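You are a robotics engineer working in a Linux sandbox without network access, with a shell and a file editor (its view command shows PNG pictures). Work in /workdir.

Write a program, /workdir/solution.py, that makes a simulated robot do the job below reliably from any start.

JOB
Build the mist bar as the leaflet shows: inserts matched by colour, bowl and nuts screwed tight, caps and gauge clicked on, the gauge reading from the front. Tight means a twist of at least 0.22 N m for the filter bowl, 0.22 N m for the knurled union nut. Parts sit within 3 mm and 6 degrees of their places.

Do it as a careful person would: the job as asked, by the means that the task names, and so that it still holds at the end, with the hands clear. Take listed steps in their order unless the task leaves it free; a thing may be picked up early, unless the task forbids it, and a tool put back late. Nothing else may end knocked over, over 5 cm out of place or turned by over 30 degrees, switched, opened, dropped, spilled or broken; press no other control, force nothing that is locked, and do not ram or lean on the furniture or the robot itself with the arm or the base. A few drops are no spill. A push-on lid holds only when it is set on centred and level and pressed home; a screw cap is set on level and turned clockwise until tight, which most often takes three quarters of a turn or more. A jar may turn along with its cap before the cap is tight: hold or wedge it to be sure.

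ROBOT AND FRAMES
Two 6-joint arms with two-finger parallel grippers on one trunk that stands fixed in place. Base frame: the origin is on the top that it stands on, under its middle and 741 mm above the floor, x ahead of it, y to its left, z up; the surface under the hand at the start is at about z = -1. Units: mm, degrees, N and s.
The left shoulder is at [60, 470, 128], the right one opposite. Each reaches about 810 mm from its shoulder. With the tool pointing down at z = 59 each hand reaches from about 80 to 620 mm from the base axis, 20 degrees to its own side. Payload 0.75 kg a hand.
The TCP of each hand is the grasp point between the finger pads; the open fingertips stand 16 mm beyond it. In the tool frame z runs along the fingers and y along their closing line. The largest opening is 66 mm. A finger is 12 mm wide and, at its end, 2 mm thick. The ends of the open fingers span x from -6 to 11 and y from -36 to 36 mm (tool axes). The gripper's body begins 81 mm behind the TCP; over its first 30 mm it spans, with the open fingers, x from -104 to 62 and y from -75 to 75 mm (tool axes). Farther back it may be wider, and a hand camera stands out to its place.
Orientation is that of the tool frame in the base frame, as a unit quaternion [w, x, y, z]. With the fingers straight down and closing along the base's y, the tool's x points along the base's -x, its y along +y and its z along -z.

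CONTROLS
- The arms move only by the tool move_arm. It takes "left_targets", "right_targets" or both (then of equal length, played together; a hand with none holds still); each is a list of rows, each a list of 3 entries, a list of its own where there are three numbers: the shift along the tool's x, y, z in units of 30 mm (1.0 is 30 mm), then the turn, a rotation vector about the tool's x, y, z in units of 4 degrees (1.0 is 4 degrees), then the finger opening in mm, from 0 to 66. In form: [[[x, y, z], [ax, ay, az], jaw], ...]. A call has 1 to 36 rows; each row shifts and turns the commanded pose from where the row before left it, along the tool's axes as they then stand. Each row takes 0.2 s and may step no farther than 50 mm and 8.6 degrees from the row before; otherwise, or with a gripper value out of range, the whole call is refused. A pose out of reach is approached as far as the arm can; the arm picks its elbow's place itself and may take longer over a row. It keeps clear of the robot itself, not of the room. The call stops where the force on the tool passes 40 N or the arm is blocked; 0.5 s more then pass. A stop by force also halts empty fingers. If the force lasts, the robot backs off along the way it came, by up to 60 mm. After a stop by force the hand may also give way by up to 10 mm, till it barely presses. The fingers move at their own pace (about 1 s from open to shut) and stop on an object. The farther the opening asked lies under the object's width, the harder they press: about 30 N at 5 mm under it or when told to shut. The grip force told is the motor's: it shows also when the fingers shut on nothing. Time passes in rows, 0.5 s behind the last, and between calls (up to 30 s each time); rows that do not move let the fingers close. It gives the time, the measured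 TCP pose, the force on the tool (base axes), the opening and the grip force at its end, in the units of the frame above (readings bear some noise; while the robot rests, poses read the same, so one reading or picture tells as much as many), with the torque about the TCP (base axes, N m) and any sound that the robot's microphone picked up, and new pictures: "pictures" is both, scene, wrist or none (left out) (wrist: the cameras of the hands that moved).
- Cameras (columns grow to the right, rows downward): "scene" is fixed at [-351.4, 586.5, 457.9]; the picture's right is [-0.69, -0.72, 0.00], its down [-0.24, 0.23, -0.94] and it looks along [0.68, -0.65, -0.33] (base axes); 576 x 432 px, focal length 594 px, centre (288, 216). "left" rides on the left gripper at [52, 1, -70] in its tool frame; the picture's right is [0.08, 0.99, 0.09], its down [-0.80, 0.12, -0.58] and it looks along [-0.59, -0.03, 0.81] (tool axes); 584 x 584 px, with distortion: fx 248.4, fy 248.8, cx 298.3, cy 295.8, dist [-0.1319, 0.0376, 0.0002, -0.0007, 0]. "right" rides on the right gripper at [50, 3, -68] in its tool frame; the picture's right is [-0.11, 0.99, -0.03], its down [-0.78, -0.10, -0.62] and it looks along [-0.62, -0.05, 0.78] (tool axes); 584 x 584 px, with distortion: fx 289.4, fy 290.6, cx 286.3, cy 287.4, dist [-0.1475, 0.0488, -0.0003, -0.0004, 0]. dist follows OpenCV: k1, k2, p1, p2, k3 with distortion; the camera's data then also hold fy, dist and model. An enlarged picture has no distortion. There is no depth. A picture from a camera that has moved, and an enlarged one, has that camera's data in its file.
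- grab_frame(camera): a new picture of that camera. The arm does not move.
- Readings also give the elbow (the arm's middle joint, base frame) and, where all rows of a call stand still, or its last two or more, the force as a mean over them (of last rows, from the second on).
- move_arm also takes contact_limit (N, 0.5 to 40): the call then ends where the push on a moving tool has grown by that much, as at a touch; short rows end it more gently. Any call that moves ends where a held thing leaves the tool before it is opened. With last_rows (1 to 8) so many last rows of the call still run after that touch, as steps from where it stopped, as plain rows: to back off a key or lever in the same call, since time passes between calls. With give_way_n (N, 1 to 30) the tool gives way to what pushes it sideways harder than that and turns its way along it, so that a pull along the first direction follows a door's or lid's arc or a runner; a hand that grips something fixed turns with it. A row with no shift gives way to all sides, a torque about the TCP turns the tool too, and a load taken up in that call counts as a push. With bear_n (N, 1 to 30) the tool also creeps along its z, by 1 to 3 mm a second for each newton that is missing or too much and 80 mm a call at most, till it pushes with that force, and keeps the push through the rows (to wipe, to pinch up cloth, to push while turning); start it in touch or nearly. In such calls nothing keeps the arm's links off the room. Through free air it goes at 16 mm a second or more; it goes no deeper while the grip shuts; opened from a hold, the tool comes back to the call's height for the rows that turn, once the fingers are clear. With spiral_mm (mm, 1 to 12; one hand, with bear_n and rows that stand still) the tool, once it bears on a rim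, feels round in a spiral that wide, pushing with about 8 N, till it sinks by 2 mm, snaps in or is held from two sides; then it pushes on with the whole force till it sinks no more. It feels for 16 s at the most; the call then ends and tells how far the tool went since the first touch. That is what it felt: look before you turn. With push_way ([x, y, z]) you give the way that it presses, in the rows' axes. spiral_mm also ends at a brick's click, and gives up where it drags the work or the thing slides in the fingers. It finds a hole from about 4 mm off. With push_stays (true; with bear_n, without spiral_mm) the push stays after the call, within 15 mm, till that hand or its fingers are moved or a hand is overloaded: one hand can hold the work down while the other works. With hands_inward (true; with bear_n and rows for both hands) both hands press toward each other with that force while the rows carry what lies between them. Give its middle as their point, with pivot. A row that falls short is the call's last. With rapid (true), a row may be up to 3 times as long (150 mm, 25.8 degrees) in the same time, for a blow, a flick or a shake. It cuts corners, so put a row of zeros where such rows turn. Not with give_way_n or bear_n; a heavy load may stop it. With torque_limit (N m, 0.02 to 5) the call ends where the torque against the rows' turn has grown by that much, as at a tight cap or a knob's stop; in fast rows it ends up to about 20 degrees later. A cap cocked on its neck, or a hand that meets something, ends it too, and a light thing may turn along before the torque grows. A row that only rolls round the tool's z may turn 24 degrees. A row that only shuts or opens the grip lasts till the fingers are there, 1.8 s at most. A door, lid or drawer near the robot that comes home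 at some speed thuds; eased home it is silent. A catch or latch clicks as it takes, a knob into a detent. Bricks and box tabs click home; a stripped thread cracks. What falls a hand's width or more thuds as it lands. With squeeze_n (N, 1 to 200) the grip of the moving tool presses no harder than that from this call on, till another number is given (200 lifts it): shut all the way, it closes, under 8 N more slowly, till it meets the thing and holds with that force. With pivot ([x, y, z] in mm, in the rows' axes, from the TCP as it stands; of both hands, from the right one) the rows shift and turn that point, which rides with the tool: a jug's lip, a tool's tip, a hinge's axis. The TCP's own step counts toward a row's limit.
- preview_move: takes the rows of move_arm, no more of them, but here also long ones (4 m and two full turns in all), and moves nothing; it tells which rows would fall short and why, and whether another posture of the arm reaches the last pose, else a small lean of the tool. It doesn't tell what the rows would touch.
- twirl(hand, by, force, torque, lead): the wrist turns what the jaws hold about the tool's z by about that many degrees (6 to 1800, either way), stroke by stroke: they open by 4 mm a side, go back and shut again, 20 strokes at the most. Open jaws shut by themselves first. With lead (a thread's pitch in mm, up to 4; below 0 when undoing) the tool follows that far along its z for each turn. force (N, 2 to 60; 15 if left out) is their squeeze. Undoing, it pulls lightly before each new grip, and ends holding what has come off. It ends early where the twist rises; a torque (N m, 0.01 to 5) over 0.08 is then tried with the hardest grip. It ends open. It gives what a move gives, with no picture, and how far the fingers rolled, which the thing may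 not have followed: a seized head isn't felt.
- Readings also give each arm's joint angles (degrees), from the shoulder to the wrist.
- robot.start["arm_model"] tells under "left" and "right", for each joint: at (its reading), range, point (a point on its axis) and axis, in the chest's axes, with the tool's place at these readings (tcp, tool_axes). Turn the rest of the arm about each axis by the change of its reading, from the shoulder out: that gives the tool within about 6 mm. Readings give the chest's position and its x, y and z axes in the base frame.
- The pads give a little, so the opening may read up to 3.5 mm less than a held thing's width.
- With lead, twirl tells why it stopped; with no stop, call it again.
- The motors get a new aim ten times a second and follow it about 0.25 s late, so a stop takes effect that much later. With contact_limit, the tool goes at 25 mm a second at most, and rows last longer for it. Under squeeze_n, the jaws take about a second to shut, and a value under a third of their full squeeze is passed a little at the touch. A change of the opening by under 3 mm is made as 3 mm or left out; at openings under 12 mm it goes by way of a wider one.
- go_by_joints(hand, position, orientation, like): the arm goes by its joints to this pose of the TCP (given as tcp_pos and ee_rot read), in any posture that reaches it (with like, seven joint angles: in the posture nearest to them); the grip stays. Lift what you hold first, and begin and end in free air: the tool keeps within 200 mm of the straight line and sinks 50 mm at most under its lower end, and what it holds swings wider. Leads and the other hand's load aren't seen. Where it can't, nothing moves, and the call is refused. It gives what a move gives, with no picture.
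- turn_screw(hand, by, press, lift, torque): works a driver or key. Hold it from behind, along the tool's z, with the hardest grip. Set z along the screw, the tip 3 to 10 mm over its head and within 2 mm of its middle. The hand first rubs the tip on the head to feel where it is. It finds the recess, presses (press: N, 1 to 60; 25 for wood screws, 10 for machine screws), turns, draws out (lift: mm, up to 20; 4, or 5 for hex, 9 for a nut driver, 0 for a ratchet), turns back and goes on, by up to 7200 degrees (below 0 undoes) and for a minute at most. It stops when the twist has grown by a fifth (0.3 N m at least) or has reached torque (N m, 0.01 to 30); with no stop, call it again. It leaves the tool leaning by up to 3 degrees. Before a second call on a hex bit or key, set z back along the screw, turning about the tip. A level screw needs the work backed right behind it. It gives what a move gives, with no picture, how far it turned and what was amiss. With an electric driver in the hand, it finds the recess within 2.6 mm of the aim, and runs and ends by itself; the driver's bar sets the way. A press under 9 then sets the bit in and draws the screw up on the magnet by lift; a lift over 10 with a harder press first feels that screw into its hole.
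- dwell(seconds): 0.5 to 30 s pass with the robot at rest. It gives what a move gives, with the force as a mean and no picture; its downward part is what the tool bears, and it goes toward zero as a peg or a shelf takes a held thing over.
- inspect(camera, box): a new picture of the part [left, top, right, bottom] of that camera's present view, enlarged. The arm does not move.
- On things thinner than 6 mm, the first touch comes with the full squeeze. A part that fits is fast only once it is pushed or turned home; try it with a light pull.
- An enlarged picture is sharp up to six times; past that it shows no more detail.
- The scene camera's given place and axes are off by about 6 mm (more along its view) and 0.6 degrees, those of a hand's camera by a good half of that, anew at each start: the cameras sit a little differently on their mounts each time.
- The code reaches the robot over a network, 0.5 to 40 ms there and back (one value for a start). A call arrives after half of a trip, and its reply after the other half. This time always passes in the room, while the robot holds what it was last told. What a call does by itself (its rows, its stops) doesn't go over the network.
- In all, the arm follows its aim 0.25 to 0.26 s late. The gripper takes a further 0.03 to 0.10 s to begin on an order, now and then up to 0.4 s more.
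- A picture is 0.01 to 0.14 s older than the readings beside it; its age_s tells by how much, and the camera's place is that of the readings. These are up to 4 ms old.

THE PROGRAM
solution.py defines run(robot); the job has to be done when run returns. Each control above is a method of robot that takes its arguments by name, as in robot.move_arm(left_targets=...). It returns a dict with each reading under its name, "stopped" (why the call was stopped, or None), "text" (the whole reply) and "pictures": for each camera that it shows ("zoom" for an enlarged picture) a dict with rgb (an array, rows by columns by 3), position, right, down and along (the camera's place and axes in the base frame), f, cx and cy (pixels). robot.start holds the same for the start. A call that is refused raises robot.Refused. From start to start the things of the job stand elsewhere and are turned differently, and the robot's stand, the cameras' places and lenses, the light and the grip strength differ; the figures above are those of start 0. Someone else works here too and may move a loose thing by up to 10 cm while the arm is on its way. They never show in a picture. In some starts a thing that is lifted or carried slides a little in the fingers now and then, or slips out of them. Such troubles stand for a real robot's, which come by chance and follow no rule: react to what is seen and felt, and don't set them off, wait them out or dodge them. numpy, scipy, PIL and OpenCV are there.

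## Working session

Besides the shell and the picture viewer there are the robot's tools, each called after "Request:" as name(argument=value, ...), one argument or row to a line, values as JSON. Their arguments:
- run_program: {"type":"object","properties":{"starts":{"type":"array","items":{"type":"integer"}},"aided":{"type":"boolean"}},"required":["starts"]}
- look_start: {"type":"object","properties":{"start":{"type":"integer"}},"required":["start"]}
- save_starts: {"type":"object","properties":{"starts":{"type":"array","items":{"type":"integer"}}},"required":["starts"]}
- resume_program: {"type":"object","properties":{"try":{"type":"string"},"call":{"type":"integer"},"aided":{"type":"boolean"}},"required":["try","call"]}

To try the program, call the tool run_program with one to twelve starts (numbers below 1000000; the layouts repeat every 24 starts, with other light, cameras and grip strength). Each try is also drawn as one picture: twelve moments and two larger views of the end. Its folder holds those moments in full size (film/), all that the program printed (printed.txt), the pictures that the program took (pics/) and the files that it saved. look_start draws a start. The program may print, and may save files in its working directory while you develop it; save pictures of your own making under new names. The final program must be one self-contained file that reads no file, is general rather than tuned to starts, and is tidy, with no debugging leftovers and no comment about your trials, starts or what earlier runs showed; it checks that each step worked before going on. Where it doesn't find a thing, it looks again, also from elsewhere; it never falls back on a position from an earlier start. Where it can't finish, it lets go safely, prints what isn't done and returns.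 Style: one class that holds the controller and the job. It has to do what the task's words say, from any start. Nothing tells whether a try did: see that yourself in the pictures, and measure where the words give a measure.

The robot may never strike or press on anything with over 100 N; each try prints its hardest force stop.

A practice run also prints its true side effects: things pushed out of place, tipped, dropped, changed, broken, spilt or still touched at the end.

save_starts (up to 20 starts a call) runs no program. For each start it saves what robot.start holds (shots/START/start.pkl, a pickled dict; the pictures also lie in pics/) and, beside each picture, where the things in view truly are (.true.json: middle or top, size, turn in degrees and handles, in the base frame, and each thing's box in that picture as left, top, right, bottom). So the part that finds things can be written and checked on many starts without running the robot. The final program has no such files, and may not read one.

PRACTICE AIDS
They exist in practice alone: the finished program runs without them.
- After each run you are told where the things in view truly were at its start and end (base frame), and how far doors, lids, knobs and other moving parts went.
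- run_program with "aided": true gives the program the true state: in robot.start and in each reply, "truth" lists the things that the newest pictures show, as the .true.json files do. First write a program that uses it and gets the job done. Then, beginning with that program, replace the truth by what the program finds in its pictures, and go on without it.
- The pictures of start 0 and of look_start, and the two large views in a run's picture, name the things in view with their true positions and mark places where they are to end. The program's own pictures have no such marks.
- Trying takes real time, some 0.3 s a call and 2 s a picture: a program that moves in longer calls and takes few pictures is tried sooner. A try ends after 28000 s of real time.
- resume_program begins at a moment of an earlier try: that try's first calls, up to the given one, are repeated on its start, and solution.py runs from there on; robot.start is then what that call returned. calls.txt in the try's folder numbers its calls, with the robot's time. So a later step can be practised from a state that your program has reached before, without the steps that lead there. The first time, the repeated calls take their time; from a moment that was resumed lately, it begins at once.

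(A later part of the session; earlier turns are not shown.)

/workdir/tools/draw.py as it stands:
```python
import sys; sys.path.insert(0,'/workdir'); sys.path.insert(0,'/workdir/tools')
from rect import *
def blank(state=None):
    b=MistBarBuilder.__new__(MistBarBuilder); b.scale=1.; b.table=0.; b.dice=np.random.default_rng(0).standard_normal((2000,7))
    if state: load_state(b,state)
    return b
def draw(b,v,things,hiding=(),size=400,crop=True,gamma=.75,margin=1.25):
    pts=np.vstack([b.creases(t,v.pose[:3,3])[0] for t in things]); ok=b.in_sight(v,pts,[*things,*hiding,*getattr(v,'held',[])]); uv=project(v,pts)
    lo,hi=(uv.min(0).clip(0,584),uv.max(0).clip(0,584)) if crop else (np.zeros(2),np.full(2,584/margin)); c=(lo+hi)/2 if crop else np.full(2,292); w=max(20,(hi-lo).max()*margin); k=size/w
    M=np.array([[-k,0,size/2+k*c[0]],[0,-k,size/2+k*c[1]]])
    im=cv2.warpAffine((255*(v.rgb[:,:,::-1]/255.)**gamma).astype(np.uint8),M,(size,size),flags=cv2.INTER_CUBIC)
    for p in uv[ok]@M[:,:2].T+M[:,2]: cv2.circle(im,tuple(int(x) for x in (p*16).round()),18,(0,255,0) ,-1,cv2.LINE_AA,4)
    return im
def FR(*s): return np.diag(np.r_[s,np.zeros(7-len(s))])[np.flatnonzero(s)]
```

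```bash
cd /workdir && cat src/00_head.py src/05_shapes.py src/10_math.py src/20_shape.py src/30_motion.py
```

```text
"""Builds the mist bar of the leaflet with two soft arms and their hand cameras.

The arms first calibrate themselves from overlapping pictures of the bench. Every part is a
body of revolution: it is spotted by colour, located by fitting its outline to the pictures,
measured again between the fingers, fitted, and checked in place before the next one is taken.
Lengths are in mm and angles in radians unless a name says otherwise.
"""
from functools import lru_cache
from itertools import combinations, product
from types import SimpleNamespace as Record

import cv2
import numpy as np
from scipy.linalg import block_diag
from scipy.sparse import coo_matrix
from scipy.sparse.csgraph import connected_components
from scipy.spatial.transform import Rotation

cv2.setNumThreads(1)

DEG = np.pi / 180
UP = np.array([0.0, 0.0, 1.0])
HANDS = ("left", "right")

# The arms: link lengths, the bend built into the upper arm, and half of each joint's friction band.
UPPER_ARM, FOREARM, WRIST_TO_TCP, ELBOW_CRANK = 305.85, 300.0, 199.7, 11.227 * DEG
JOINTS = [0, 1, 3, 4, 5, 6]
JOINT_LOW = np.array([-170, -95, 24, -120, 14, -170]) * DEG
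JOINT_HIGH = np.array([170, 67, 170, 120, 123, 170]) * DEG
FRICTION_BAND = np.array([0.25, 1.1, 0.4, 0.3, 0.35, 0.35]) * DEG
STIFFNESS = np.array([250, 250, 320, 100, 100, 100]) * 1000.0
DRAG = np.array([0.08, 0.8, 0.22, 0.08, 0.12, 0.12]) * DEG
# Expected size of the calibration terms: joint offsets, sag, camera shift and camera turn.
CALIBRATION_SPREAD = np.r_[np.array([1, 1, 1, 2, 2, 2, .3, .3, .6, .6]) * DEG, [3.5] * 3, [0.3 * DEG] * 3]

# Views from above everything on the bench: bearing (toward the other arm), radius, and in degrees
# the hand's roll, its lean outward and its lean sideways.
TRAVEL_HEIGHT = 300.0
SURVEY = [(-20, 330, 0, 0, 0), (5, 250, 120, 0, 0), (15, 470, -25, 18, 0), (30, 380, -110, 0, 15),
          (40, 300, 20, -10, -15), (48, 520, 0, 22, 0), (60, 440, 100, 5, 0), (70, 400, -50, 0, -12),
          (78, 470, 10, 12, 10), (95, 250, 40, 0, 0), (125, 260, -20, 8, 0)]

# A finger in sections along the tool's z: its back and front (x), and its inner and outer face beyond the opening.
FINGER = [(16, -0.5, 9, 0, 1.5), (0, -7, 13, 1.3, 8), (-20, -15, 17, 3, 17), (-37, -22, 21, 4.5, 24),
          (-55, -27, 30, 6, 27)]
SCAN = 24

# Profiles (radius, height) at nominal size. The bar's necks count their height from the bench.
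SHAPES = {
    "seal": [(20.8, 0), (24.4, 0.6), (24.4, 7.3), (20.8, 8), (19.5, 6.7), (19.5, 1.5)],
    "screen": [(12.4, 0.8), (12.4, 8.1), (12.4, 52), (12.4, 59.2), (11.3, 60), (9.3, 58.6), (9.3, 1.4)],
    "bowl": [(20.7, 0), (24, 0), (24, 20), (22.4, 20.3), (22.4, 57), (19.3, 60), (0, 60), (0, 54), (19.5, 54),
             (19.5, 1.5)],
    "insert": [(0, 0), (6.9, 1), (6.9, 12), (10.1, 12), (10.1, 13.9), (5.9, 13.9), (5.9, 26.8), (4.6, 28), (1.7, 28),
               (0, 28)],
    "riser": [(6.3, 0), (10.2, 1.1), (10.2, 3.1), (8.4, 3.9), (8.4, 58.5), (5, 60), (4.95, 68.8), (3.9, 70), (2.2, 70),
              (0, 70), (0, 18), (6.3, 18)],
    "nut": [(11.5, 1), (15.2, 0), (15.3, 20), (8.9, 20), (8.9, 14.6), (11.5, 14)],
    "cap": [(5.3, 0), (9, 0), (9, 15.9), (4, 20.9), (2.2, 20.9), (0, 20.9), (0, 10.6), (5.3, 10.6)],
    "gauge": [(0, 0), (4.9, 1), (4.9, 12), (8, 12), (8, 20), (20, 20), (20, 36.5), (18, 38), (2, 38), (0, 38)],
    "filter": [(0, 35), (25, 35), (25, 47.9), (19, 49), (18.8, 68.4), (15.3, 69), (14.2, 67.7), (14.2, 50), (9, 50),
               (9, 72.8), (7, 75), (0, 75)],
    "socket": [(5.3, 45), (10.9, 44.7), (10.9, 62.3), (10.3, 63), (6.8, 63), (5.3, 61.3)],
    "port": [(7.2, 45), (15.9, 45), (15.9, 46.5), (10.9, 47), (11, 62.7), (8.2, 63), (7.2, 61.9)],
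}


def unit(v):
    v = np.asarray(v, float)
    return v / (np.linalg.norm(v, axis=-1, keepdims=True) + 1e-12)


def turn(vector):
    """Rotation matrix of a rotation vector."""
    return cv2.Rodrigues(np.asarray(vector, float))[0]


def turn_of(matrix):
    """Rotation vector of a rotation matrix."""
    return Rotation.from_matrix(matrix[:3, :3]).as_rotvec()


def about_z(angle):
    c, s = np.cos(angle), np.sin(angle)
    return np.array([[c, -s, 0], [s, c, 0], [0, 0, 1]])


def about_y(angle):
    c, s = np.cos(angle), np.sin(angle)
    return np.array([[c, 0, s], [0, 1, 0], [-s, 0, c]])


def frame(rotation=np.eye(3), origin=(0, 0, 0)):
    pose = np.eye(4)
    pose[:3, :3], pose[:3, 3] = rotation, origin
    return pose


def inverse(pose):
    return frame(pose[:3, :3].T, -pose[:3, :3].T @ pose[:3, 3])


def carried(pose, points):
    """Points given in a frame, expressed in that frame's parent."""
    return np.asarray(points, float) @ pose[:3, :3].T + pose[:3, 3]


def shifted(pose, shift):
    return frame(pose[:3, :3], pose[:3, 3] + shift)


def angle_between(a, b):
    return np.arccos(np.clip(np.dot(unit(a), unit(b)), -1, 1))


def wrapped(angle):
    return (angle + np.pi) % (2 * np.pi) - np.pi


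def arm_chain(shoulder, q):
    """Tool pose, and a point on and the direction of each joint's axis."""
    waist = about_z(q[0])
    elbow = shoulder + waist @ about_y(q[1] + ELBOW_CRANK)[:, 2] * UPPER_ARM
    forearm = waist @ about_y(q[1] + q[2]) @ about_z(q[3])
    wrist = elbow + forearm[:, 2] * FOREARM
    tool = forearm @ about_y(q[4]) @ about_z(q[5])
    points = np.array([shoulder, shoulder, elbow, wrist, wrist, wrist])
    axes = np.array([UP, waist[:, 1], waist[:, 1], forearm[:, 2], forearm[:, 1], tool[:, 2]])
    return frame(tool, wrist + tool[:, 2] * WRIST_TO_TCP), points, axes


def arm_jacobian(shoulder, q, point):
    _, points, axes = arm_chain(shoulder, q)
    return np.vstack([np.cross(axes, point - points).T, axes.T])


def arm_joints(shoulder, pose):
    """Elbow-up joint angles for a tool pose; a pose out of reach gives a straight elbow."""
    x, y, z = pose[:3, 3] - pose[:3, 2] * WRIST_TO_TCP - shoulder
    cosine = (x * x + y * y + z * z - UPPER_ARM ** 2 - FOREARM ** 2) / (2 * UPPER_ARM * FOREARM)
    bend = np.arccos(min(1.0, max(-1.0, cosine)))
    upper = np.arctan2(np.hypot(x, y), z) - np.arctan2(FOREARM * np.sin(bend), UPPER_ARM + FOREARM * np.cos(bend))
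    waist = np.arctan2(y, x)
    wrist = (about_z(waist) @ about_y(upper + bend)).T @ pose[:3, :3]
    return np.array([waist, upper - ELBOW_CRANK, bend + ELBOW_CRANK, np.arctan2(wrist[1, 2], wrist[0, 2]),
                     np.arccos(min(1.0, max(-1.0, wrist[2, 2]))), np.arctan2(wrist[2, 1], -wrist[2, 0])])


def project(view, points):
    """Pixel places of points in a view."""
    local = (np.asarray(points, float) - view.pose[:3, 3]) @ view.pose[:3, :3]
    return local[..., :2] / np.maximum(local[..., 2:], 1.0) * view.focal + view.centre


def rays(view, pixels):
    """Unit directions of the rays through pixels."""
    flat = (np.asarray(pixels, float) - view.centre) / view.focal
    return unit(np.concatenate([flat, np.ones_like(flat[..., :1])], -1)) @ view.pose[:3, :3].T


def on_level(view, pixels, height):
    """Where the rays through pixels meet a level plane."""
    ray = rays(view, pixels)
    return view.pose[:3, 3] + ray * (height - view.pose[2, 3]) / np.minimum(ray[..., 2:], -0.02)


def crossing(origins, directions):
    """The point nearest to several rays."""
    across = np.eye(3) - directions[:, :, None] * directions[:, None, :]
    return np.linalg.solve(across.sum(0) + 1e-9 * np.eye(3), np.einsum("nij,nj->i", across, origins))


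@lru_cache(None)
def distance_map(kind):
    """Signed distance from a shape's surface, by height (from -20) and radius, eight cells to the mm."""
    solid = np.zeros((960, 400), np.uint8)
    cv2.fillPoly(solid, [((np.array(SHAPES[kind]) + (0, 20)) * 8).round().astype(np.int32)], 1)
    return (cv2.distanceTransform(1 - solid, cv2.DIST_L2, 5) - cv2.distanceTransform(solid, cv2.DIST_L2, 5)) / 8


def circle(radius, height, angles):
    return np.stack(np.broadcast_arrays(radius * np.cos(angles), radius * np.sin(angles), height), -1)


class MistBarBuilder:
    """The controller of the two arms and the job that it does."""

    def __init__(self, robot):
        self.robot = robot
        self.reading = robot.start
        self.arms = {hand: self.describe_arm(hand) for hand in HANDS}
        self.survey_views = []
        self.matches = {}
        self.landmarks = np.zeros((0, 3))
        self.table = 0.0
        self.scale = 1.0
        self.dice = np.random.default_rng(0).standard_normal((2000, 7))

    # ------------------------------------------------------------------ arms

    def describe_arm(self, hand):
        start = self.robot.start
        model, picture = start["arm_model"][hand], start["pictures"][hand]
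        mirror = np.sign(model["axis"][0][2])
        shoulder = np.round(np.add(model["point"][1], start["chest position"]))
        arm = Record(name=hand, shoulder=shoulder, side=np.sign(shoulder[1]), lens=picture, jaw=66.0, load=None,
                     signs=np.array([mirror, 1, 1, mirror, 1, mirror]), terms=np.zeros(len(CALIBRATION_SPREAD)))
        arm.aim = self.joints(arm)
        arm.mount = inverse(arm_chain(shoulder, arm.aim)[0]) @ self.picture_pose(picture)
        return arm

    def other(self, arm):
        return self.arms["left" if arm.name == "right" else "right"]

    def joints(self, arm):
        """The motors' angles, made finer than they are read with the help of the read tool pose."""
        q = np.array(self.reading[arm.name + "_joint angles"])[JOINTS] * DEG * arm.signs
        rotation = Rotation.from_quat(np.roll(self.reading[arm.name + "_ee_rot"], -1)).as_matrix()
        pose = arm_chain(arm.shoulder, q)[0]
        error = np.r_[self.reading[arm.name + "_tcp_pos"] - pose[:3, 3], turn_of(rotation @ pose[:3, :3].T)]
        weight = np.array([1 / 70] * 3 + [1] * 3)
        jacobian = arm_jacobian(arm.shoulder, q, pose[:3, 3]) * weight[:, None]
        return q + np.linalg.solve(jacobian.T @ jacobian + np.eye(6), jacobian.T @ (error * weight))

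    @staticmethod
    def joint_error(arm, q):
        """How far the links stand from the motors' angles: fixed offsets and sag under their weight."""
        pose, points, axes = arm_chain(arm.shoulder, q)
        reach = pose[:3, 3] - 110 * pose[:3, 2] - points[1:5]
        lever = (axes[1:5, 0] * reach[:, 1] - axes[1:5, 1] * reach[:, 0]) / 300
        return arm.terms[:6] + np.r_[0, arm.terms[6:10] * lever, 0]

    def tool_at(self, arm, q):
        """The true tool pose at these motor angles."""
        return arm_chain(arm.shoulder, q + self.joint_error(arm, q))[0]

    def tool(self, arm):
        return self.tool_at(arm, self.joints(arm))

    def camera_at(self, arm, q):
        return self.tool_at(arm, q) @ arm.mount @ frame(turn(arm.terms[13:]), arm.terms[10:13])

    def motors_for(self, arm, pose):
        """Motor angles that truly bring the tool to a pose."""
        q = arm_joints(arm.shoulder, pose)
        return q - self.joint_error(arm, q - arm.terms[:6])

    @staticmethod
    def in_range(q, margin=0.0):
        return bool(np.all(q > JOINT_LOW + margin) and np.all(q < JOINT_HIGH - margin))

    def opening(self, arm):
        return self.reading[arm.name + "_opening"]

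    def call(self, control, **arguments):
        reply = getattr(self.robot, control)(**arguments)
        if "clock" in reply:
            self.reading = reply
        return reply

    def play(self, arm, aims, **options):
        """Send motor angles as rows. Returns why the move was stopped, or None."""
        for first in range(0, len(aims), 36):
            rows, last = [], arm_chain(arm.shoulder, arm.aim)[0]
            for q in aims[first:first + 36]:
                pose = arm_chain(arm.shoulder, q)[0]
                step, last, arm.aim = inverse(last) @ pose, pose, q
                rows.append([(step[:3, 3] / 30).round(6).tolist(), (turn_of(step) / (4 * DEG)).round(6).tolist(),
                             float(arm.jaw)])
            reply = self.call("move_arm", **{arm.name + "_targets": rows}, **options)
            if reply["stopped"]:
                self.forget_aim(arm)
                return reply["stopped"]
        return None

    def forget_aim(self, arm):
        """After a move that the robot ended or steered itself, its aim is about where it stands."""
        arm.aim = self.joints(arm)

    def correct_aim(self, arm):
        """In free air each joint rests within its friction band of the aim, which keeps the aim's estimate true."""
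        q = self.joints(arm)
        arm.aim = np.clip(arm.aim, q - FRICTION_BAND, q + FRICTION_BAND)

    def paced(self, arm, corners, speed):
        """Motor angles, one set a row, along a path in joint space, eased in and out."""
        corners = np.array(corners)
        cost = [0.0]
        for a, b in zip(corners[:-1], corners[1:]):
            middle = (a + b) / 2
            rate = arm_jacobian(arm.shoulder, middle, arm_chain(arm.shoulder, middle)[0][:3, 3]) @ (b - a)
            cost.append(cost[-1] + max(np.linalg.norm(rate[:3]) / speed, np.linalg.norm(rate[3:]) / (7 * DEG),
                                       np.abs(b - a).max() / (10 * DEG), 1e-6))
        steps = np.r_[0.4, np.ones(max(0, int(np.ceil(cost[-1] - 1.3)))), 0.6, 0.3] if cost[-1] > 0.4 else np.ones(1)
        marks = np.cumsum(steps) / steps.sum() * cost[-1]
        return list(np.array([np.interp(marks, cost, column) for column in corners.T]).T)

    def swing(self, arm, goals, speed=40.0):
        """Move along straight lines in joint space through these motor angles."""
        corners = [arm.aim]
        for goal in goals:
            count = int(np.abs(goal - corners[-1]).max() / (3 * DEG)) + 2
            corners += list(np.linspace(corners[-1], goal, count)[1:])
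        stopped = self.play(arm, self.paced(arm, corners, speed) + [goals[-1]])
        self.correct_aim(arm)
        return stopped

    def follow(self, arm, path, **options):
        """Move through motor angles, each joint's aim leading by as much as its friction holds it back."""
        last = self.joints(arm)
        lead, aims = arm.aim - last, []
        for q in path:
            lead = np.clip(lead + DRAG * (q - last) / (0.08 * DEG), np.minimum(lead, -DRAG), np.maximum(lead, DRAG))
            aims.append(q + lead)
            last = q
        return self.play(arm, aims, **options)

    def line(self, arm, start, goal, step):
        """Motor angles along a straight line of the tool, with shorter steps at its end."""
        shift, twist = goal[:3, 3] - start[:3, 3], turn_of(goal[:3, :3] @ start[:3, :3].T)
        count = int(max(np.linalg.norm(shift) / step, np.linalg.norm(twist) / (5 * DEG)))
        marks = np.cumsum(np.r_[np.ones(count), 0.7, 0.4, 0.2])
        return [self.motors_for(arm, frame(turn(twist * part) @ start[:3, :3], start[:3, 3] + shift * part))
                for part in marks / marks[-1]]

    def glide(self, arm, goal, step=15.0, **options):
        return self.follow(arm, self.line(arm, self.tool(arm), goal, step), **options)

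    def settle(self, arm, goal, point=(0, 0, 0), across=0.6, along=1.5, tries=10):
        """Nudge the joints till a point that rides with the tool is where the goal pose has it."""
        tolerance = np.array([across, across, along] + [1.2 * DEG] * 3)
        for _ in range(tries):
            self.correct_aim(arm)
            q, pose = self.joints(arm), self.tool(arm)
            error = np.r_[carried(goal, point) - carried(pose, point), turn_of(goal[:3, :3] @ pose[:3, :3].T)] / tolerance
            if max(np.hypot(*error[:2]), *np.abs(error[2:])) < 1:
                return True
            slope = arm_jacobian(arm.shoulder, q, carried(pose, point)) / tolerance[:, None] * DEG
            self.follow(arm, [q + np.linalg.solve(slope.T @ slope + 0.2 * np.eye(6), slope.T @ error) * DEG])
        return False

    def set_jaw(self, arm, opening, **options):
        arm.jaw = float(np.clip(opening, 0, 66))
        return self.play(arm, [arm.aim] * 3, **options)

    @staticmethod
    def outlook(arm, bearing, radius, roll, lean, sway, height=TRAVEL_HEIGHT):
        """A tool pose over the bench, given as in SURVEY."""
        heading = about_z(-arm.side * bearing * DEG)
        rotation = heading @ about_y(np.pi - lean * DEG) @ turn([sway * DEG, 0, 0]) @ about_z(-arm.side * roll * DEG)
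        return frame(rotation, np.r_[arm.shoulder[:2], height] + heading[:, 0] * radius)

    # ------------------------------------------------------------------ pictures

    @staticmethod
    def picture_pose(picture):
        axes = np.array([picture["right"], picture["down"], picture["along"]]).T
        return frame(Rotation.from_matrix(axes).as_matrix(), picture["position"])

    def snap(self, arm, points=None):
        """An enlarged picture of a hand's camera that holds these points, or of all ahead of the fingers."""
        lens = arm.lens
        size = np.array(lens["rgb"].shape[1::-1])
        low, high = np.array([-0.85, -1.3]), np.array([0.85, 0.4])
        if points is not None:
            flat = project(Record(pose=self.camera_at(arm, self.joints(arm)), focal=1.0, centre=0.0), points)
            low, high = np.clip(flat.min(0), -1.6, 1.6), np.clip(flat.max(0), -1.6, 1.6)
        corners = np.array(list(product(*zip(low, high))))
        square = (corners ** 2).sum(1, keepdims=True)
        pixels = corners * (1 + lens["dist"][0] * square + lens["dist"][1] * square ** 2) * lens["f"]
        pixels += [lens["cx"], lens["cy"]]
        first = np.clip(pixels.min(0), 0, size - 60)
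        box = np.r_[first, np.clip(pixels.max(0), first + 60, size)]
        picture = self.call("inspect", camera=arm.name, box=[int(v) for v in box])["pictures"]["zoom"]
        q = arm_joints(arm.shoulder, self.picture_pose(picture) @ inverse(arm.mount))
        return Record(arm=arm, q=q, pose=self.camera_at(arm, q), tool=self.tool_at(arm, q), jaw=self.opening(arm),
                      rgb=np.ascontiguousarray(picture["rgb"], np.uint8), focal=float(picture["f"]),
                      centre=np.array([picture["cx"], picture["cy"]]) - 0.5, held=[])
```

```bash
cd /workdir && cat src/40_calib.py src/50_outline.py
```

```text
    # ------------------------------------------------------------------ calibration

    @staticmethod
    def find_features(view):
        grey = cv2.cvtColor(view.rgb, cv2.COLOR_RGB2GRAY)
        lit = cv2.erode((cv2.GaussianBlur(grey, (0, 0), 2) > 30).astype(np.uint8), np.ones((9, 9), np.uint8))
        keys, codes = cv2.SIFT_create(1200, contrastThreshold=0.012).detectAndCompute(grey, lit)
        view.spots = np.array([key.pt for key in keys]).reshape(-1, 2) - 0.25
        view.codes = np.sqrt(codes / codes.sum(1, keepdims=True)) if keys else np.zeros((0, 128), np.float32)

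    @staticmethod
    def match_features(a, b):
        """Index pairs of features that look alike in two views and like no other."""
        if min(len(a.codes), len(b.codes)) < 10:
            return np.zeros((0, 2), int)
        likeness = a.codes @ b.codes.T
        own, best = np.arange(len(likeness)), likeness.argmax(1)
        top = likeness[own, best]
        mutual = likeness.max(0)[best] <= top
        likeness[own, best] = 0
        return np.c_[own, best][mutual & (1 - top < 0.6 * (1 - likeness.max(1)))]

    def link_features(self, tolerance):
        """Chain the matches that agree with the views' poses. Returns points and their sightings."""
        views = self.survey_views
        first = np.cumsum([0] + [len(view.spots) for view in views])
        ray = np.vstack([rays(view, view.spots) for view in views])
        flat = np.vstack([(view.spots - view.centre) / view.focal for view in views])
        eye = np.array([view.pose[:3, 3] for view in views])
        links = []
        for (i, j), pairs in self.matches.items():
            pairs = pairs + first[[i, j]]
            normal = unit(np.cross(eye[j] - eye[i], ray[pairs[:, 0]]))
            pairs = pairs[np.abs((normal * ray[pairs[:, 1]]).sum(1)) < tolerance]
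            pairs = pairs[np.linalg.norm(flat[pairs[:, 0]] - flat[pairs[:, 1]], axis=1) > 0.02]
            if tolerance > DEG:
                if len(pairs) < 12:
                    continue
                good = cv2.findEssentialMat(flat[pairs[:, 0]], flat[pairs[:, 1]], np.eye(3), cv2.RANSAC,
                                            0.99, 0.004, 100)[1]
                pairs = pairs[good.ravel() > 0] if good is not None and good.sum() >= 12 else pairs[:0]
            links.append(pairs)
        links = np.vstack(links)
        label = connected_components(coo_matrix((np.ones(len(links)), links.T), (len(ray), len(ray))), False)[1]
        owner = np.repeat(np.arange(len(views)), np.diff(first))
        linked = np.unique(links)
        linked = linked[np.argsort(label[linked], kind="stable")]
        points, sightings = [], []
        for track in np.split(linked, np.flatnonzero(np.diff(label[linked])) + 1):
            if len(set(owner[track])) < len(track) or (ray[track] @ ray[track].T).min() > np.cos(9 * DEG):
                continue
            point = crossing(eye[owner[track]], ray[track])
            agree = (unit(point - eye[owner[track]]) * ray[track]).sum(1).min() > np.cos(1.5 * tolerance)
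            if agree and np.linalg.norm(point) < 1500:
                sightings += [(owner[k], len(points), *flat[k]) for k in track]
                points.append(point)
        return np.array(points), np.array(sightings)

    def set_terms(self, terms):
        """Take these calibration terms for both arms and give the survey's camera poses under them."""
        for arm, own in zip(self.arms.values(), terms.reshape(2, -1)):
            arm.terms = own.copy()
        for view in self.survey_views:
            view.pose, view.tool = self.camera_at(view.arm, view.q), self.tool_at(view.arm, view.q)
        return np.array([view.pose for view in self.survey_views])

    def adjust_bundle(self, points, sightings, blur):
        """Least squares over the calibration terms and the points; blur is the first tolerance in pixels."""
        seen_by, seen = sightings[:, :2].astype(int).T
        spread = np.tile(CALIBRATION_SPREAD, 2)
        terms = np.concatenate([arm.terms for arm in self.arms.values()])
        count, focal = len(self.survey_views), 330.0
        for step in range(14):
            if step % 5 == 0:
                back = np.linalg.inv(self.set_terms(terms))
                nudges = np.array([back @ self.set_terms(terms + nudge) for nudge in np.diag(spread) * 1e-4])
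                effect = nudges[:, :, [0, 1, 2, 2, 0, 1], [3, 3, 3, 1, 2, 0]].reshape(len(terms), -1).T / spread * 1e4
            poses = self.set_terms(terms)[seen_by]
            local = np.einsum("nji,nj->ni", poses[:, :3, :3], points[seen] - poses[:, :3, 3])
            depth = np.maximum(local[:, 2:], 20)
            miss = (local[:, :2] / depth - sightings[:, 2:]) * focal
            error = np.linalg.norm(miss, axis=1)
            tolerance = max(0.7, blur * 0.6 ** step)
            weight = 1 / np.hypot(tolerance, error) / np.hypot(1, error / (3 * tolerance))
            slope = np.concatenate([np.tile(np.eye(2), (len(local), 1, 1)), -(local[:, :2] / depth)[..., None]], 2)
            slope *= (focal * weight / depth[:, 0])[:, None, None]
            by_pose = np.concatenate([-slope, np.cross(slope, local[:, None])], 2)
            by_point = slope @ poses[:, :3, :3].transpose(0, 2, 1)
            miss *= weight[:, None]
            pose_block, pose_pull = np.zeros((count, 6, 6)), np.zeros((count, 6))
            point_block, point_pull = np.tile(1e-4 * np.eye(3), (len(points), 1, 1)), np.zeros((len(points), 3))
            np.add.at(pose_block, seen_by, by_pose.transpose(0, 2, 1) @ by_pose)
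            np.add.at(pose_pull, seen_by, np.einsum("nij,ni->nj", by_pose, miss))
            np.add.at(point_block, seen, by_point.transpose(0, 2, 1) @ by_point)
            np.add.at(point_pull, seen, np.einsum("nij,ni->nj", by_point, miss))
            mixed = np.zeros((len(points), 3, count, 6))
            mixed[seen, :, seen_by] = by_point.transpose(0, 2, 1) @ by_pose
            mixed = (mixed.reshape(-1, 6 * count) @ effect).reshape(len(points), 3, -1)
            ease = np.linalg.inv(point_block)
            eased = (ease @ mixed).reshape(-1, len(terms))
            normal = effect.T @ block_diag(*pose_block) @ effect - mixed.reshape(eased.shape).T @ eased
            pull = effect.T @ pose_pull.ravel() - eased.T @ point_pull.ravel()
            change = -np.linalg.solve(normal + np.diag(25 / spread ** 2), pull + 25 * terms / spread ** 2)
            terms = terms + change
            points = points - np.einsum("nij,nj->ni", ease, point_pull + mixed @ change)
        self.set_terms(terms)
        self.landmarks = points[np.bincount(seen, error < 1.2, len(points)) >= 3]
        return float(np.median(error))

    def calibrate(self):
        """Find the joints' offsets and the cameras' true mounts from the survey's pictures."""
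        views = self.survey_views
        rough = not self.matches
        for view in views:
            if not hasattr(view, "codes"):
                self.find_features(view)
        middles = [on_level(view, np.array(view.rgb.shape[1::-1]) / 2, self.table) for view in views]
        for i, j in combinations(range(len(views)), 2):
            if (i, j) not in self.matches and np.linalg.norm(middles[i] - middles[j]) < 480:
                self.matches[i, j] = self.match_features(views[i], views[j])
        if rough:
            self.adjust_bundle(*self.link_features(10 * DEG), 30.0)
        return self.adjust_bundle(*self.link_features(0.6 * DEG), 3.0)

    # ------------------------------------------------------------------ outlines

    def distance_to(self, thing, points):
        local = (points - thing.pose[:3, 3]) @ thing.pose[:3, :3] * (8 / self.scale)
        row = np.clip(local[..., 2] + 160.5, 0, 959).astype(int)
        column = np.minimum(np.hypot(local[..., 0], local[..., 1]) + 0.5, 399).astype(int)
        return distance_map(thing.kind)[row, column] * self.scale

    def creases(self, thing, eye):
        """Points on a thing's rims and on its silhouette from an eye, and the directions of these lines."""
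        profile = np.array(SHAPES[thing.kind]) * self.scale
        x, y, z = carried(inverse(thing.pose), eye)
        points, tangents = [], []
        for (r0, z0), (r1, z1) in zip(profile, np.roll(profile, -1, 0)):
            if r0 > 0:
                angles = np.linspace(0, 2 * np.pi, int(8 + 2.5 * r0), endpoint=False)
                points.append(circle(r0, z0, angles))
                tangents.append(circle(1, 0, angles + np.pi / 2))
            cosine = (r0 + (r1 - r0) * (z - z0) / (z1 - z0)) / (np.hypot(x, y) + 1e-6) if z1 > z0 + 1.5 else 1
            for side in (-1, 1) if abs(cosine) < 1 else ():
                low, high = circle(np.r_[r0, r1], np.r_[z0, z1], np.arctan2(y, x) + side * np.arccos(cosine))
                points.append(np.linspace(low, high, int(3 + (z1 - z0) / 2))[1:-1])
                tangents.append(np.tile(unit(high - low), (len(points[-1]), 1)))
        return carried(thing.pose, np.vstack(points)), np.vstack(tangents) @ thing.pose[:3, :3].T

    def free_mask(self, view):
        """The part of a view that the hand's own fingers leave free."""
        if not hasattr(view, "free"):
            view.free = np.zeros(view.rgb.shape[:2], np.uint8)
            view.free[3:-3, 3:-3] = 1
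            for side in (-1, 1):
                rings = [[(x, side * (view.jaw / 2 + y), z) for x in (back - 0.5, front + 0.5) for y in (inner, outer)]
                         for z, back, front, inner, outer in FINGER]
                pixels = project(view, carried(view.tool, rings)).clip(-9999, 9999).astype(np.int32)
                for k in range(len(rings) - 1):
                    cv2.fillConvexPoly(view.free, cv2.convexHull(pixels[k:k + 2].reshape(-1, 2)), 0)
        return view.free

    def in_sight(self, view, points, things=()):
        """Which points a view shows, with the fingers and these things in the way."""
        free = self.free_mask(view)
        column, row = np.clip(project(view, points).round(), 0, np.array(free.shape[::-1]) - 1).astype(int).T
        seen = free[row, column] > 0
        if len(things):
            near = points[seen, None]
            probes = near + unit(view.pose[:3, 3] - near) * (0.6 + np.arange(24)[:, None] ** 1.5 * 0.7)
            seen[seen] = np.min([self.distance_to(thing, probes).min(1) for thing in things], 0) > -0.2
        return seen

    def edge_scans(self, view, points, tangents, reach):
        """The edge strength across a line at each point, and how many cells it moves as the point moves a mm."""
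        pixels = project(view, points)
        along = unit(project(view, points + 0.1 * tangents) - pixels)
        across = along[:, ::-1] * (1, -1)
        cell = max(0.3, reach / SCAN * view.focal / np.linalg.norm(points.mean(0) - view.pose[:3, 3]))
        blur = max(0.8, 0.8 * cell)
        if not hasattr(view, "tones"):
            view.tones = np.sqrt(view.rgb.astype(np.float32) + 8)
        image = cv2.GaussianBlur(view.tones, (0, 0), blur)
        scan = pixels[:, None] + across[:, None] * np.arange(-SCAN, SCAN + 1)[:, None] * cell
        step = max(1.5, 1.5 * blur)

        def tone(ahead, aside):
            where = (scan + (ahead * across + aside * along)[:, None] * step).astype(np.float32)
            return cv2.remap(image, where, None, cv2.INTER_LINEAR, borderMode=cv2.BORDER_REPLICATE)

        a, b, c, d = tone(1, 1.5), tone(1, -1.5), tone(-1, 1.5), tone(-1, -1.5)
        change = np.maximum(0, np.linalg.norm(a + b - c - d, axis=2) - 0.7 * np.linalg.norm(a - b + c - d, axis=2)) / 2
        peak = cv2.dilate(change, np.ones((1, 2 * int(2.5 * step / cell) + 1)))
        strength = change ** 2 / (peak + 0.4) ** 2
        strength[:, [0, -1]] = strength.mean()
        slope = [((project(view, points + 0.1 * axis) - pixels) * across).sum(1) for axis in np.eye(3)]
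        return strength, np.array(slope).T * 10 / cell

    def best_change(self, strength, slope):
        """The change, in units of its expected size, that lays most points on edges; and the score there."""
        rows = np.arange(len(strength)) * strength.shape[1]
        flat = strength.ravel()
        slope = slope.astype(np.float32)
        size = slope.shape[1]

        def scores(changes):
            place = np.clip(changes.astype(np.float32) @ slope.T + SCAN, 0, 2 * SCAN - 0.01)
            cell = place.astype(int)
            low = flat[cell + rows]
            return (low + (flat[cell + rows + 1] - low) * (place - cell)).mean(1) - 0.004 * (changes ** 2).sum(1)

        best = np.zeros((1, size))
        for width, count, keep in ((0.4, 1500, 12), (0.15, 600, 6), (0.07, 300, 3), (0.04, 200, 1), (0.02, 150, 1),
                                   (0.01, 100, 1), (0.004, 100, 1)):
            spread = np.linalg.cholesky(np.linalg.inv(slope.T @ slope / len(slope) / SCAN ** 2 + np.eye(size) / 9))
            changes = np.vstack([best, best[np.arange(count) % len(best)] + self.dice[:count, :size] @ spread.T * width])
            best = changes[np.argsort(-scores(changes))[:keep]]
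        return best[0], float(scores(best)[0])

    def fit(self, things, views, freedom, reaches=(6.0, 2.0), hiding=()):
        """Move things as one body till their outlines lie on the views' edges. Returns how well they do.

        Each row of freedom is a shift, a turn about the first thing's middle and a growth, at its expected size.
        """
        score = 0.0
        for reach in reaches:
            middle = self.middle(things[0])
            strengths, slopes = [], []
            for view in views:
                points, tangents = map(np.vstack, zip(*[self.creases(thing, view.pose[:3, 3]) for thing in things]))
                seen = self.in_sight(view, points, [*things, *hiding, *view.held])
                if seen.sum() >= 12:
                    strength, slope = self.edge_scans(view, points[seen], tangents[seen], reach)
                    lever = points[seen] - middle
                    strengths.append(strength)
                    slopes.append(np.c_[slope, np.cross(lever, slope), (lever * slope).sum(1)] @ freedom.T)
            if not strengths:
                return 0.0
            change, score = self.best_change(np.vstack(strengths), np.vstack(slopes))
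            change = change @ freedom
            rotation, growth = turn(change[3:6]), 1 + change[6]
            for thing in things:
                origin = middle + change[:3] + rotation @ (thing.pose[:3, 3] - middle) * growth
                thing.pose = frame(rotation @ thing.pose[:3, :3], origin)
            self.scale *= growth
        return score

    def height(self, thing):
        return max(z for _, z in SHAPES[thing.kind]) * self.scale

    def radius(self, thing):
        return max(r for r, _ in SHAPES[thing.kind]) * self.scale

    def middle(self, thing):
        return carried(thing.pose, UP * self.height(thing) / 2)
```

```bash
cd /workdir && cat dev.py exp/ops.py solution.py; cat runs/010_start0/solution.py | tail -50; cat build.sh
```

```text
"""development wrapper: logging, state saving, offline replay"""
import os
os.environ['OPENBLAS_NUM_THREADS']='1'; os.environ['OMP_NUM_THREADS']='1'
import pickle, time, glob, json, sys
from mist import *
np.set_printoptions(precision=2,suppress=True,linewidth=200)
_out=[None]
def P(*a):
    if _out[0] is None: _out[0]=open('out.txt','w')
    print(*a,file=_out[0]); _out[0].flush()
class Logged:
    def __init__(s,robot):
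        s._r=robot; s.start=robot.start; s.Refused=robot.Refused; s.f=open('log.pkl','wb'); s.n=0; s.rec('start',{},robot.start)
    def rec(s,name,kw,r):
        d={k:v for k,v in r.items() if k!='pictures'}
        d['pictures']={c:{k:v for k,v in p.items() if k!='rgb'} for c,p in r.get('pictures',{}).items()}
        pickle.dump((s.n,name,kw,d),s.f); s.f.flush()
    def __getattr__(s,name):
        def f(**kw):
            s.n+=1
            try: r=getattr(s._r,name)(**kw)
            except s.Refused as e:
                s.rec(name,kw,{'refused':str(e)}); raise
            s.rec(name,kw,r); return r
        return f
def readlog(run):
    L=[];f=open(run+'/log.pkl','rb')
    while True:
        try: L.append(pickle.load(f))
        except Exception: break
    cnt={}
    for n,name,kw,r in L:
        for c,p in r.get('pictures',{}).items():
            if c not in cnt: cnt[c]=iter(sorted(glob.glob(f'{run}/pics/*_{c}.png'),key=lambda x:int(os.path.basename(x).split('_')[0])))
            p['file']=next(cnt[c],None)
    return L
class Diverged(BaseException): pass
class Replay:
    class Refused(Exception): pass
    def __init__(s,run,strict=False):
        s.L=readlog(run); s.n=0; s.start=s.load(s.L[0][3]); s.strict=strict
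    def load(s,r):
        r=dict(r); r['pictures']={c:dict(p,rgb=cv2.imread(p['file'])[:,:,::-1]) for c,p in r['pictures'].items()}; return r
    def __getattr__(s,name):
        def f(**kw):
            s.n+=1
            if s.n>=len(s.L) or s.L[s.n][1]!=name: raise Diverged(s.n)
            if 'refused' in s.L[s.n][3]: raise s.Refused(s.L[s.n][3]['refused'])
            return s.load(s.L[s.n][3])
        return f
def truth(start):
    T={}
    for c in('scene','left','right'):
        for t in json.load(open(f'/workdir/shots/{start%24}/pics/000_{c}.true.json'))['things']: T[t['name'],tuple(t['centre'])]=t
    return list(T.values())
def save_state(b,path,views=False):
    d={k:v for k,v in b.__dict__.items() if k not in('robot','reading') and not callable(v)}
    if not views: d['survey_views']=[]; d['matches']={}
    pickle.dump(d,open(path,'wb'))
def load_state(b,path): b.__dict__.update(pickle.load(open(path,'rb')))
def extra(r): return {k:v for k,v in r.items() if not k.startswith(('left_','right_','chest','left joints','right joints')) and k not in('text','pictures','truth','clock') and v is not None}
def resumed(robot,state,cls=None):
    b=(cls or MistBarBuilder).__new__(cls or MistBarBuilder); b.robot=Logged(robot); b.dice=np.random.default_rng(0).standard_normal((2000,7)); load_state(b,state)
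    b.call('dwell',seconds=0.5)
    for a in b.arms.values(): b.correct_aim(a)
    return b
def cube(c,r): return np.array(c)+np.array([[1,0,0],[-1,0,0],[0,1,0],[0,-1,0],[0,0,1],[0,0,-1]])*r*1.2
import sys; sys.path.insert(0,'/workdir'); sys.path.insert(0,'/workdir/tools')
from draw import *
GRIP=dict(insert=(16.5,11.6),riser=(36,16.6),nut=(6,30),cap=(3,18),seal=(-2,49),screen=(38,24.4),gauge=(21,40),bowl=(38,44))
class X(MistBarBuilder):
    def setup(s): s.ims=[]; s.labels=[]; s.V=[]
    def done(s):
        pickle.dump(s.V,open('views.pkl','wb')); save_state(s,'state.pkl')
        if s.ims: mont(s.ims,6,'viz.png',1,s.labels)
    def go(s,a,T): return s.swing(a,[s.motors_for(a,T)])
    def over(s,a,T,z=190):
        X=s.tool(a); s.glide(a,shifted(X,[0,0,max(0,z-X[2,3])]),30); s.go(a,shifted(T,[0,0,z-T[2,3]])); s.glide(a,T,25); s.correct_aim(a)
    def look(s,a,t,m=6):
        v=s.snap(a,np.vstack([carried(t.pose,circle(s.radius(t)+m,z,np.arange(8)*np.pi/4)) for z in(min(z for _,z in SHAPES[t.kind])-m,s.height(t)+m)]))
        if a.load is not None and a.load is not t: v.held=[Record(kind=a.load.kind,pose=v.tool@a.grip)]
        return v
    def keep(s,v,ts,label):
        s.V.append((label,Record(**{k:x for k,x in vars(v).items() if k not in('tones','free')}),[Record(kind=t.kind,pose=t.pose.copy()) for t in ts])); s.ims.append(draw(s,v,ts,size=270)); s.labels.append(label)
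    def show(s,a,tag,T):
        X=s.tool(a); r=s.reading; P(s.robot.n,tag,'dx',X[:3,3]-T[:3,3],'rot',turn_of(X@inverse(T))/DEG,'F',r[a.name+'_force'],r[a.name+'_wrist_torque'],'o',s.opening(a),r[a.name+'_gripper_force'],extra(r))
    def down(s,a,p,roll=0): return frame(about_z(np.arctan2(*(np.array(p)-a.shoulder)[1::-1])+roll*DEG)@about_y(np.pi),p)
    def in_hand(s,a):
        t=a.load; t.pose=s.tool(a)@a.grip; v=s.look(a,t,4); F=FR(2,.7,2,1.5*DEG,4*DEG)@block_diag(v.tool[:3,:3].T,v.tool[:3,:3].T,1)
        sc=s.fit([t],[v],F,(4,1.5)); g=inverse(v.tool)@t.pose; P('inhand',t.kind,round(sc,2),a.grip[:3,3],g[:3,3],g[:2,2]/DEG); a.grip=g; s.keep(v,[t],'hand')
    def pick(s,a,t,roll=0,force=20,x=2):
        h,w=GRIP[t.kind]
        def G():
            T=s.down(a,t.pose[:3,3]+UP*(h+16),roll); return shifted(T,-x*T[:3,0])
        a.jaw=66; s.over(a,shifted(G(),UP*80)); v1=s.look(a,t,14); sc=s.fit([t],[v1],FR(5,5,1),(10,3)); P('far',t.kind,round(sc,2),t.pose[:3,3]); s.keep(v1,[t],'far')
        s.glide(a,shifted(G(),UP*25)); v2=s.look(a,t); sc=s.fit([t],[v2],FR(2,2,2),(3,1.2)); P('near',round(sc,2),t.pose[:3,3]); s.keep(v2,[t],'near')
        s.set_jaw(a,w+14); s.glide(a,G(),8); s.settle(a,G(),across=.8,along=1); s.show(a,'at',G())
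        a.jaw=46.8 if t.kind=='seal' else 0; s.play(a,[a.aim],squeeze_n=force); s.show(a,'shut',G()); a.load=t; a.grip=inverse(s.tool(a))@t.pose
        G0=G()
        if t.kind=='seal':
            for z in (8,): s.glide(a,shifted(G0,UP*z),2); s.show(a,'lift',G0); s.in_hand(a)
        s.glide(a,shifted(G0,UP*50),10); s.show(a,'lift',G0); s.in_hand(a)
    def press(s,a,T,forces):
        q=s.motors_for(a,T); J=arm_jacobian(a.shoulder,q,T[:3,3]); base=a.aim.copy()
        for f in forces:
            if s.play(a,[base-J[2]*f/STIFFNESS]*2): s.show(a,'STOP',T); return
            s.show(a,f'press{f}',T)
            if s.reading[a.name+'_force'][2]>33: break
        s.play(a,list(np.linspace(a.aim,s.joints(a)+DRAG*[0,1,0,0,0,0],3)))
    def put(s,a,host,hosts,meet,seat,roll=0,forces=(3,6),release=True,yaw=None):
        t=a.load
        def G(z):
            T=s.down(a,host.pose[:3,3],roll); ax=(T@a.grip)[:3,2]; R=turn(np.cross(ax,UP))@T[:3,:3]
            return frame(R,host.pose[:3,3]+UP*z-R@a.grip[:3,3])
        top=max(meet,max(h.pose[2,3]+s.height(h) for h in hosts)-host.pose[2,3]); T=G(top+15); s.over(a,shifted(T,-35*T[:3,0]),max(190,T[2,3]+20)); s.in_hand(a); v=s.look(a,hosts[-1],10); sc=s.fit(hosts,[v],FR(2,2,1),(4,1.5)); P('host',round(sc,2),host.pose[:3,3]); s.keep(v,hosts,'host')
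        s.glide(a,G(top+10)); s.settle(a,G(top+8),a.grip[:3,3],1.2,3); s.glide(a,G(meet+3),5); ok=s.settle(a,G(meet+3),a.grip[:3,3],.5); s.show(a,f'hover{ok}',G(meet+3))
        s.glide(a,G(meet-3),2); s.show(a,'enter',G(meet-3))
        s.follow(a,s.line(a,G(meet-3),G(seat),4)); s.show(a,'seat',G(seat)); s.press(a,G(seat),forces); s.show(a,'eased',G(seat)); s.T=G(seat); s.in_hand(a); P('height',t.pose[:3,3]-host.pose[:3,3])
        if release: s.release(a,host,hosts)
    def release(s,a,host,hosts):
        t=a.load; s.set_jaw(a,GRIP[t.kind][1]+14); s.show(a,'open',s.T); a.load=None; s.correct_aim(a); s.glide(a,shifted(s.tool(a),UP*35),8); s.set_jaw(a,66); s.show(a,'up',s.T); s.correct_aim(a)
        v=s.look(a,t,12); sc=s.fit([t],[v],FR(1,1,4),(6,1.5),hosts); P('result',t.kind,round(sc,2),t.pose[:3,3]-host.pose[:3,3]); s.keep(v,[t]+hosts,'result')
TH=lambda k,p:Record(kind=k,pose=frame(np.eye(3),p))
import sys; sys.path.insert(0,'/workdir/exp')
from ops import *
def run(robot):
    b=resumed(robot,'/workdir/state/s0.pkl',X); b.setup(); a=b.arms['left']
    try:
        fil=TH('filter',[273.8,88.9,-1]); seal=TH('seal',[218.2,323.2,18.4]); scr=TH('screen',[432.2,162.2,-1])
        ax=unit([-.33,-.94,-.06]); y=unit(np.cross(UP,ax)); bowl=Record(kind='bowl',pose=frame(np.c_[np.cross(y,ax),y,ax],np.array([302.2,354.2,32.4])-30*ax)); b.things=[fil,seal,scr,bowl]
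        b.pick(a,seal,roll=63,force=12,x=3); assert b.opening(a)>30; b.put(a,fil,[fil],69,53,forces=())
        b.pick(a,scr,force=15); b.put(a,fil,[seal,fil],75,50,forces=(3,))
        z=-unit(ax+np.cross(ax,y)); opts=[]
        for s in(1,-1):
            R=np.c_[np.cross(s*y,z),s*y,z]; G=frame(R,carried(bowl.pose,[0,0,38])-R@[3,0,8]); grip=inverse(G)@bowl.pose
            if not b.in_range(b.motors_for(a,G)): P('no',s,b.motors_for(a,G)/DEG); continue
            for yaw in range(0,360,15):
                T=frame(about_z(yaw*DEG),[400,300,-1])@inverse(grip); q=b.motors_for(a,T)
                if b.in_range(q,.1): opts.append((np.abs(q-b.motors_for(a,G)).sum(),s,yaw,G,T))
        _,s,yaw,G,T=min(opts); P(s,yaw,b.motors_for(a,G)/DEG,b.motors_for(a,T)/DEG)
        a.jaw=66; b.over(a,shifted(G,-60*G[:3,2])); v=b.look(a,bowl); P(b.fit([bowl],[v],FR(2,2,1,.02,.02,.05)),b.middle(bowl)); b.keep(v,[bowl],'b')
        b.glide(a,G,8); b.settle(a,G); a.jaw=0; b.play(a,[a.aim],squeeze_n=200); b.show(a,'shut',G); a.load=bowl; a.grip=inverse(b.tool(a))@bowl.pose
        b.glide(a,shifted(G,UP*60),10); b.in_hand(a); b.over(a,shifted(T,UP*30),150); b.in_hand(a); P(bowl.pose[:3,2])
        T=frame(about_z(yaw*DEG),[400,300,-1])@inverse(a.grip); b.glide(a,shifted(T,UP*3),5); b.settle(a,shifted(T,UP*3)); b.glide(a,shifted(T,UP*-1),2); b.show(a,'down',T); b.set_jaw(a,66); a.load=None
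        b.glide(a,shifted(T,-70*T[:3,2]),10); bowl.pose=frame(np.eye(3),[400,300,-1])
        b.pick(a,bowl,force=200,x=0); b.put(a,fil,[fil,seal,scr],69,64,forces=(2,4))
    finally: b.done()
import sys; sys.path.insert(0,'/workdir')
from dev import *
def run(robot):
    t=time.time(); b=MistBarBuilder(Logged(robot))
    for arm in b.arms.values():
        T=b.tool(arm); r=T[:2,3]-arm.shoulder[:2]
        b.swing(arm,[b.motors_for(arm,b.outlook(arm,-arm.side*np.arctan2(r[1],r[0])/DEG,min(np.linalg.norm(r),430),abs(arm.aim[5])/DEG,8,0)),b.motors_for(arm,b.outlook(arm,0,260,0,0,0))])
    for arm in b.arms.values():
        arm.jaw=0
        for s in SURVEY:
            q=b.motors_for(arm,b.outlook(arm,*s)); st=b.swing(arm,[q]); P(s,b.in_range(q),q/DEG,(b.joints(arm)-q)/DEG,extra(b.reading))
            b.survey_views.append(b.snap(arm))
        b.swing(arm,[b.motors_for(arm,b.outlook(arm,0,260,0,0,0))])
    P(time.time()-t)
#!/bin/sh
cd /workdir; cat src/[0-9]*.py > mist.py
```

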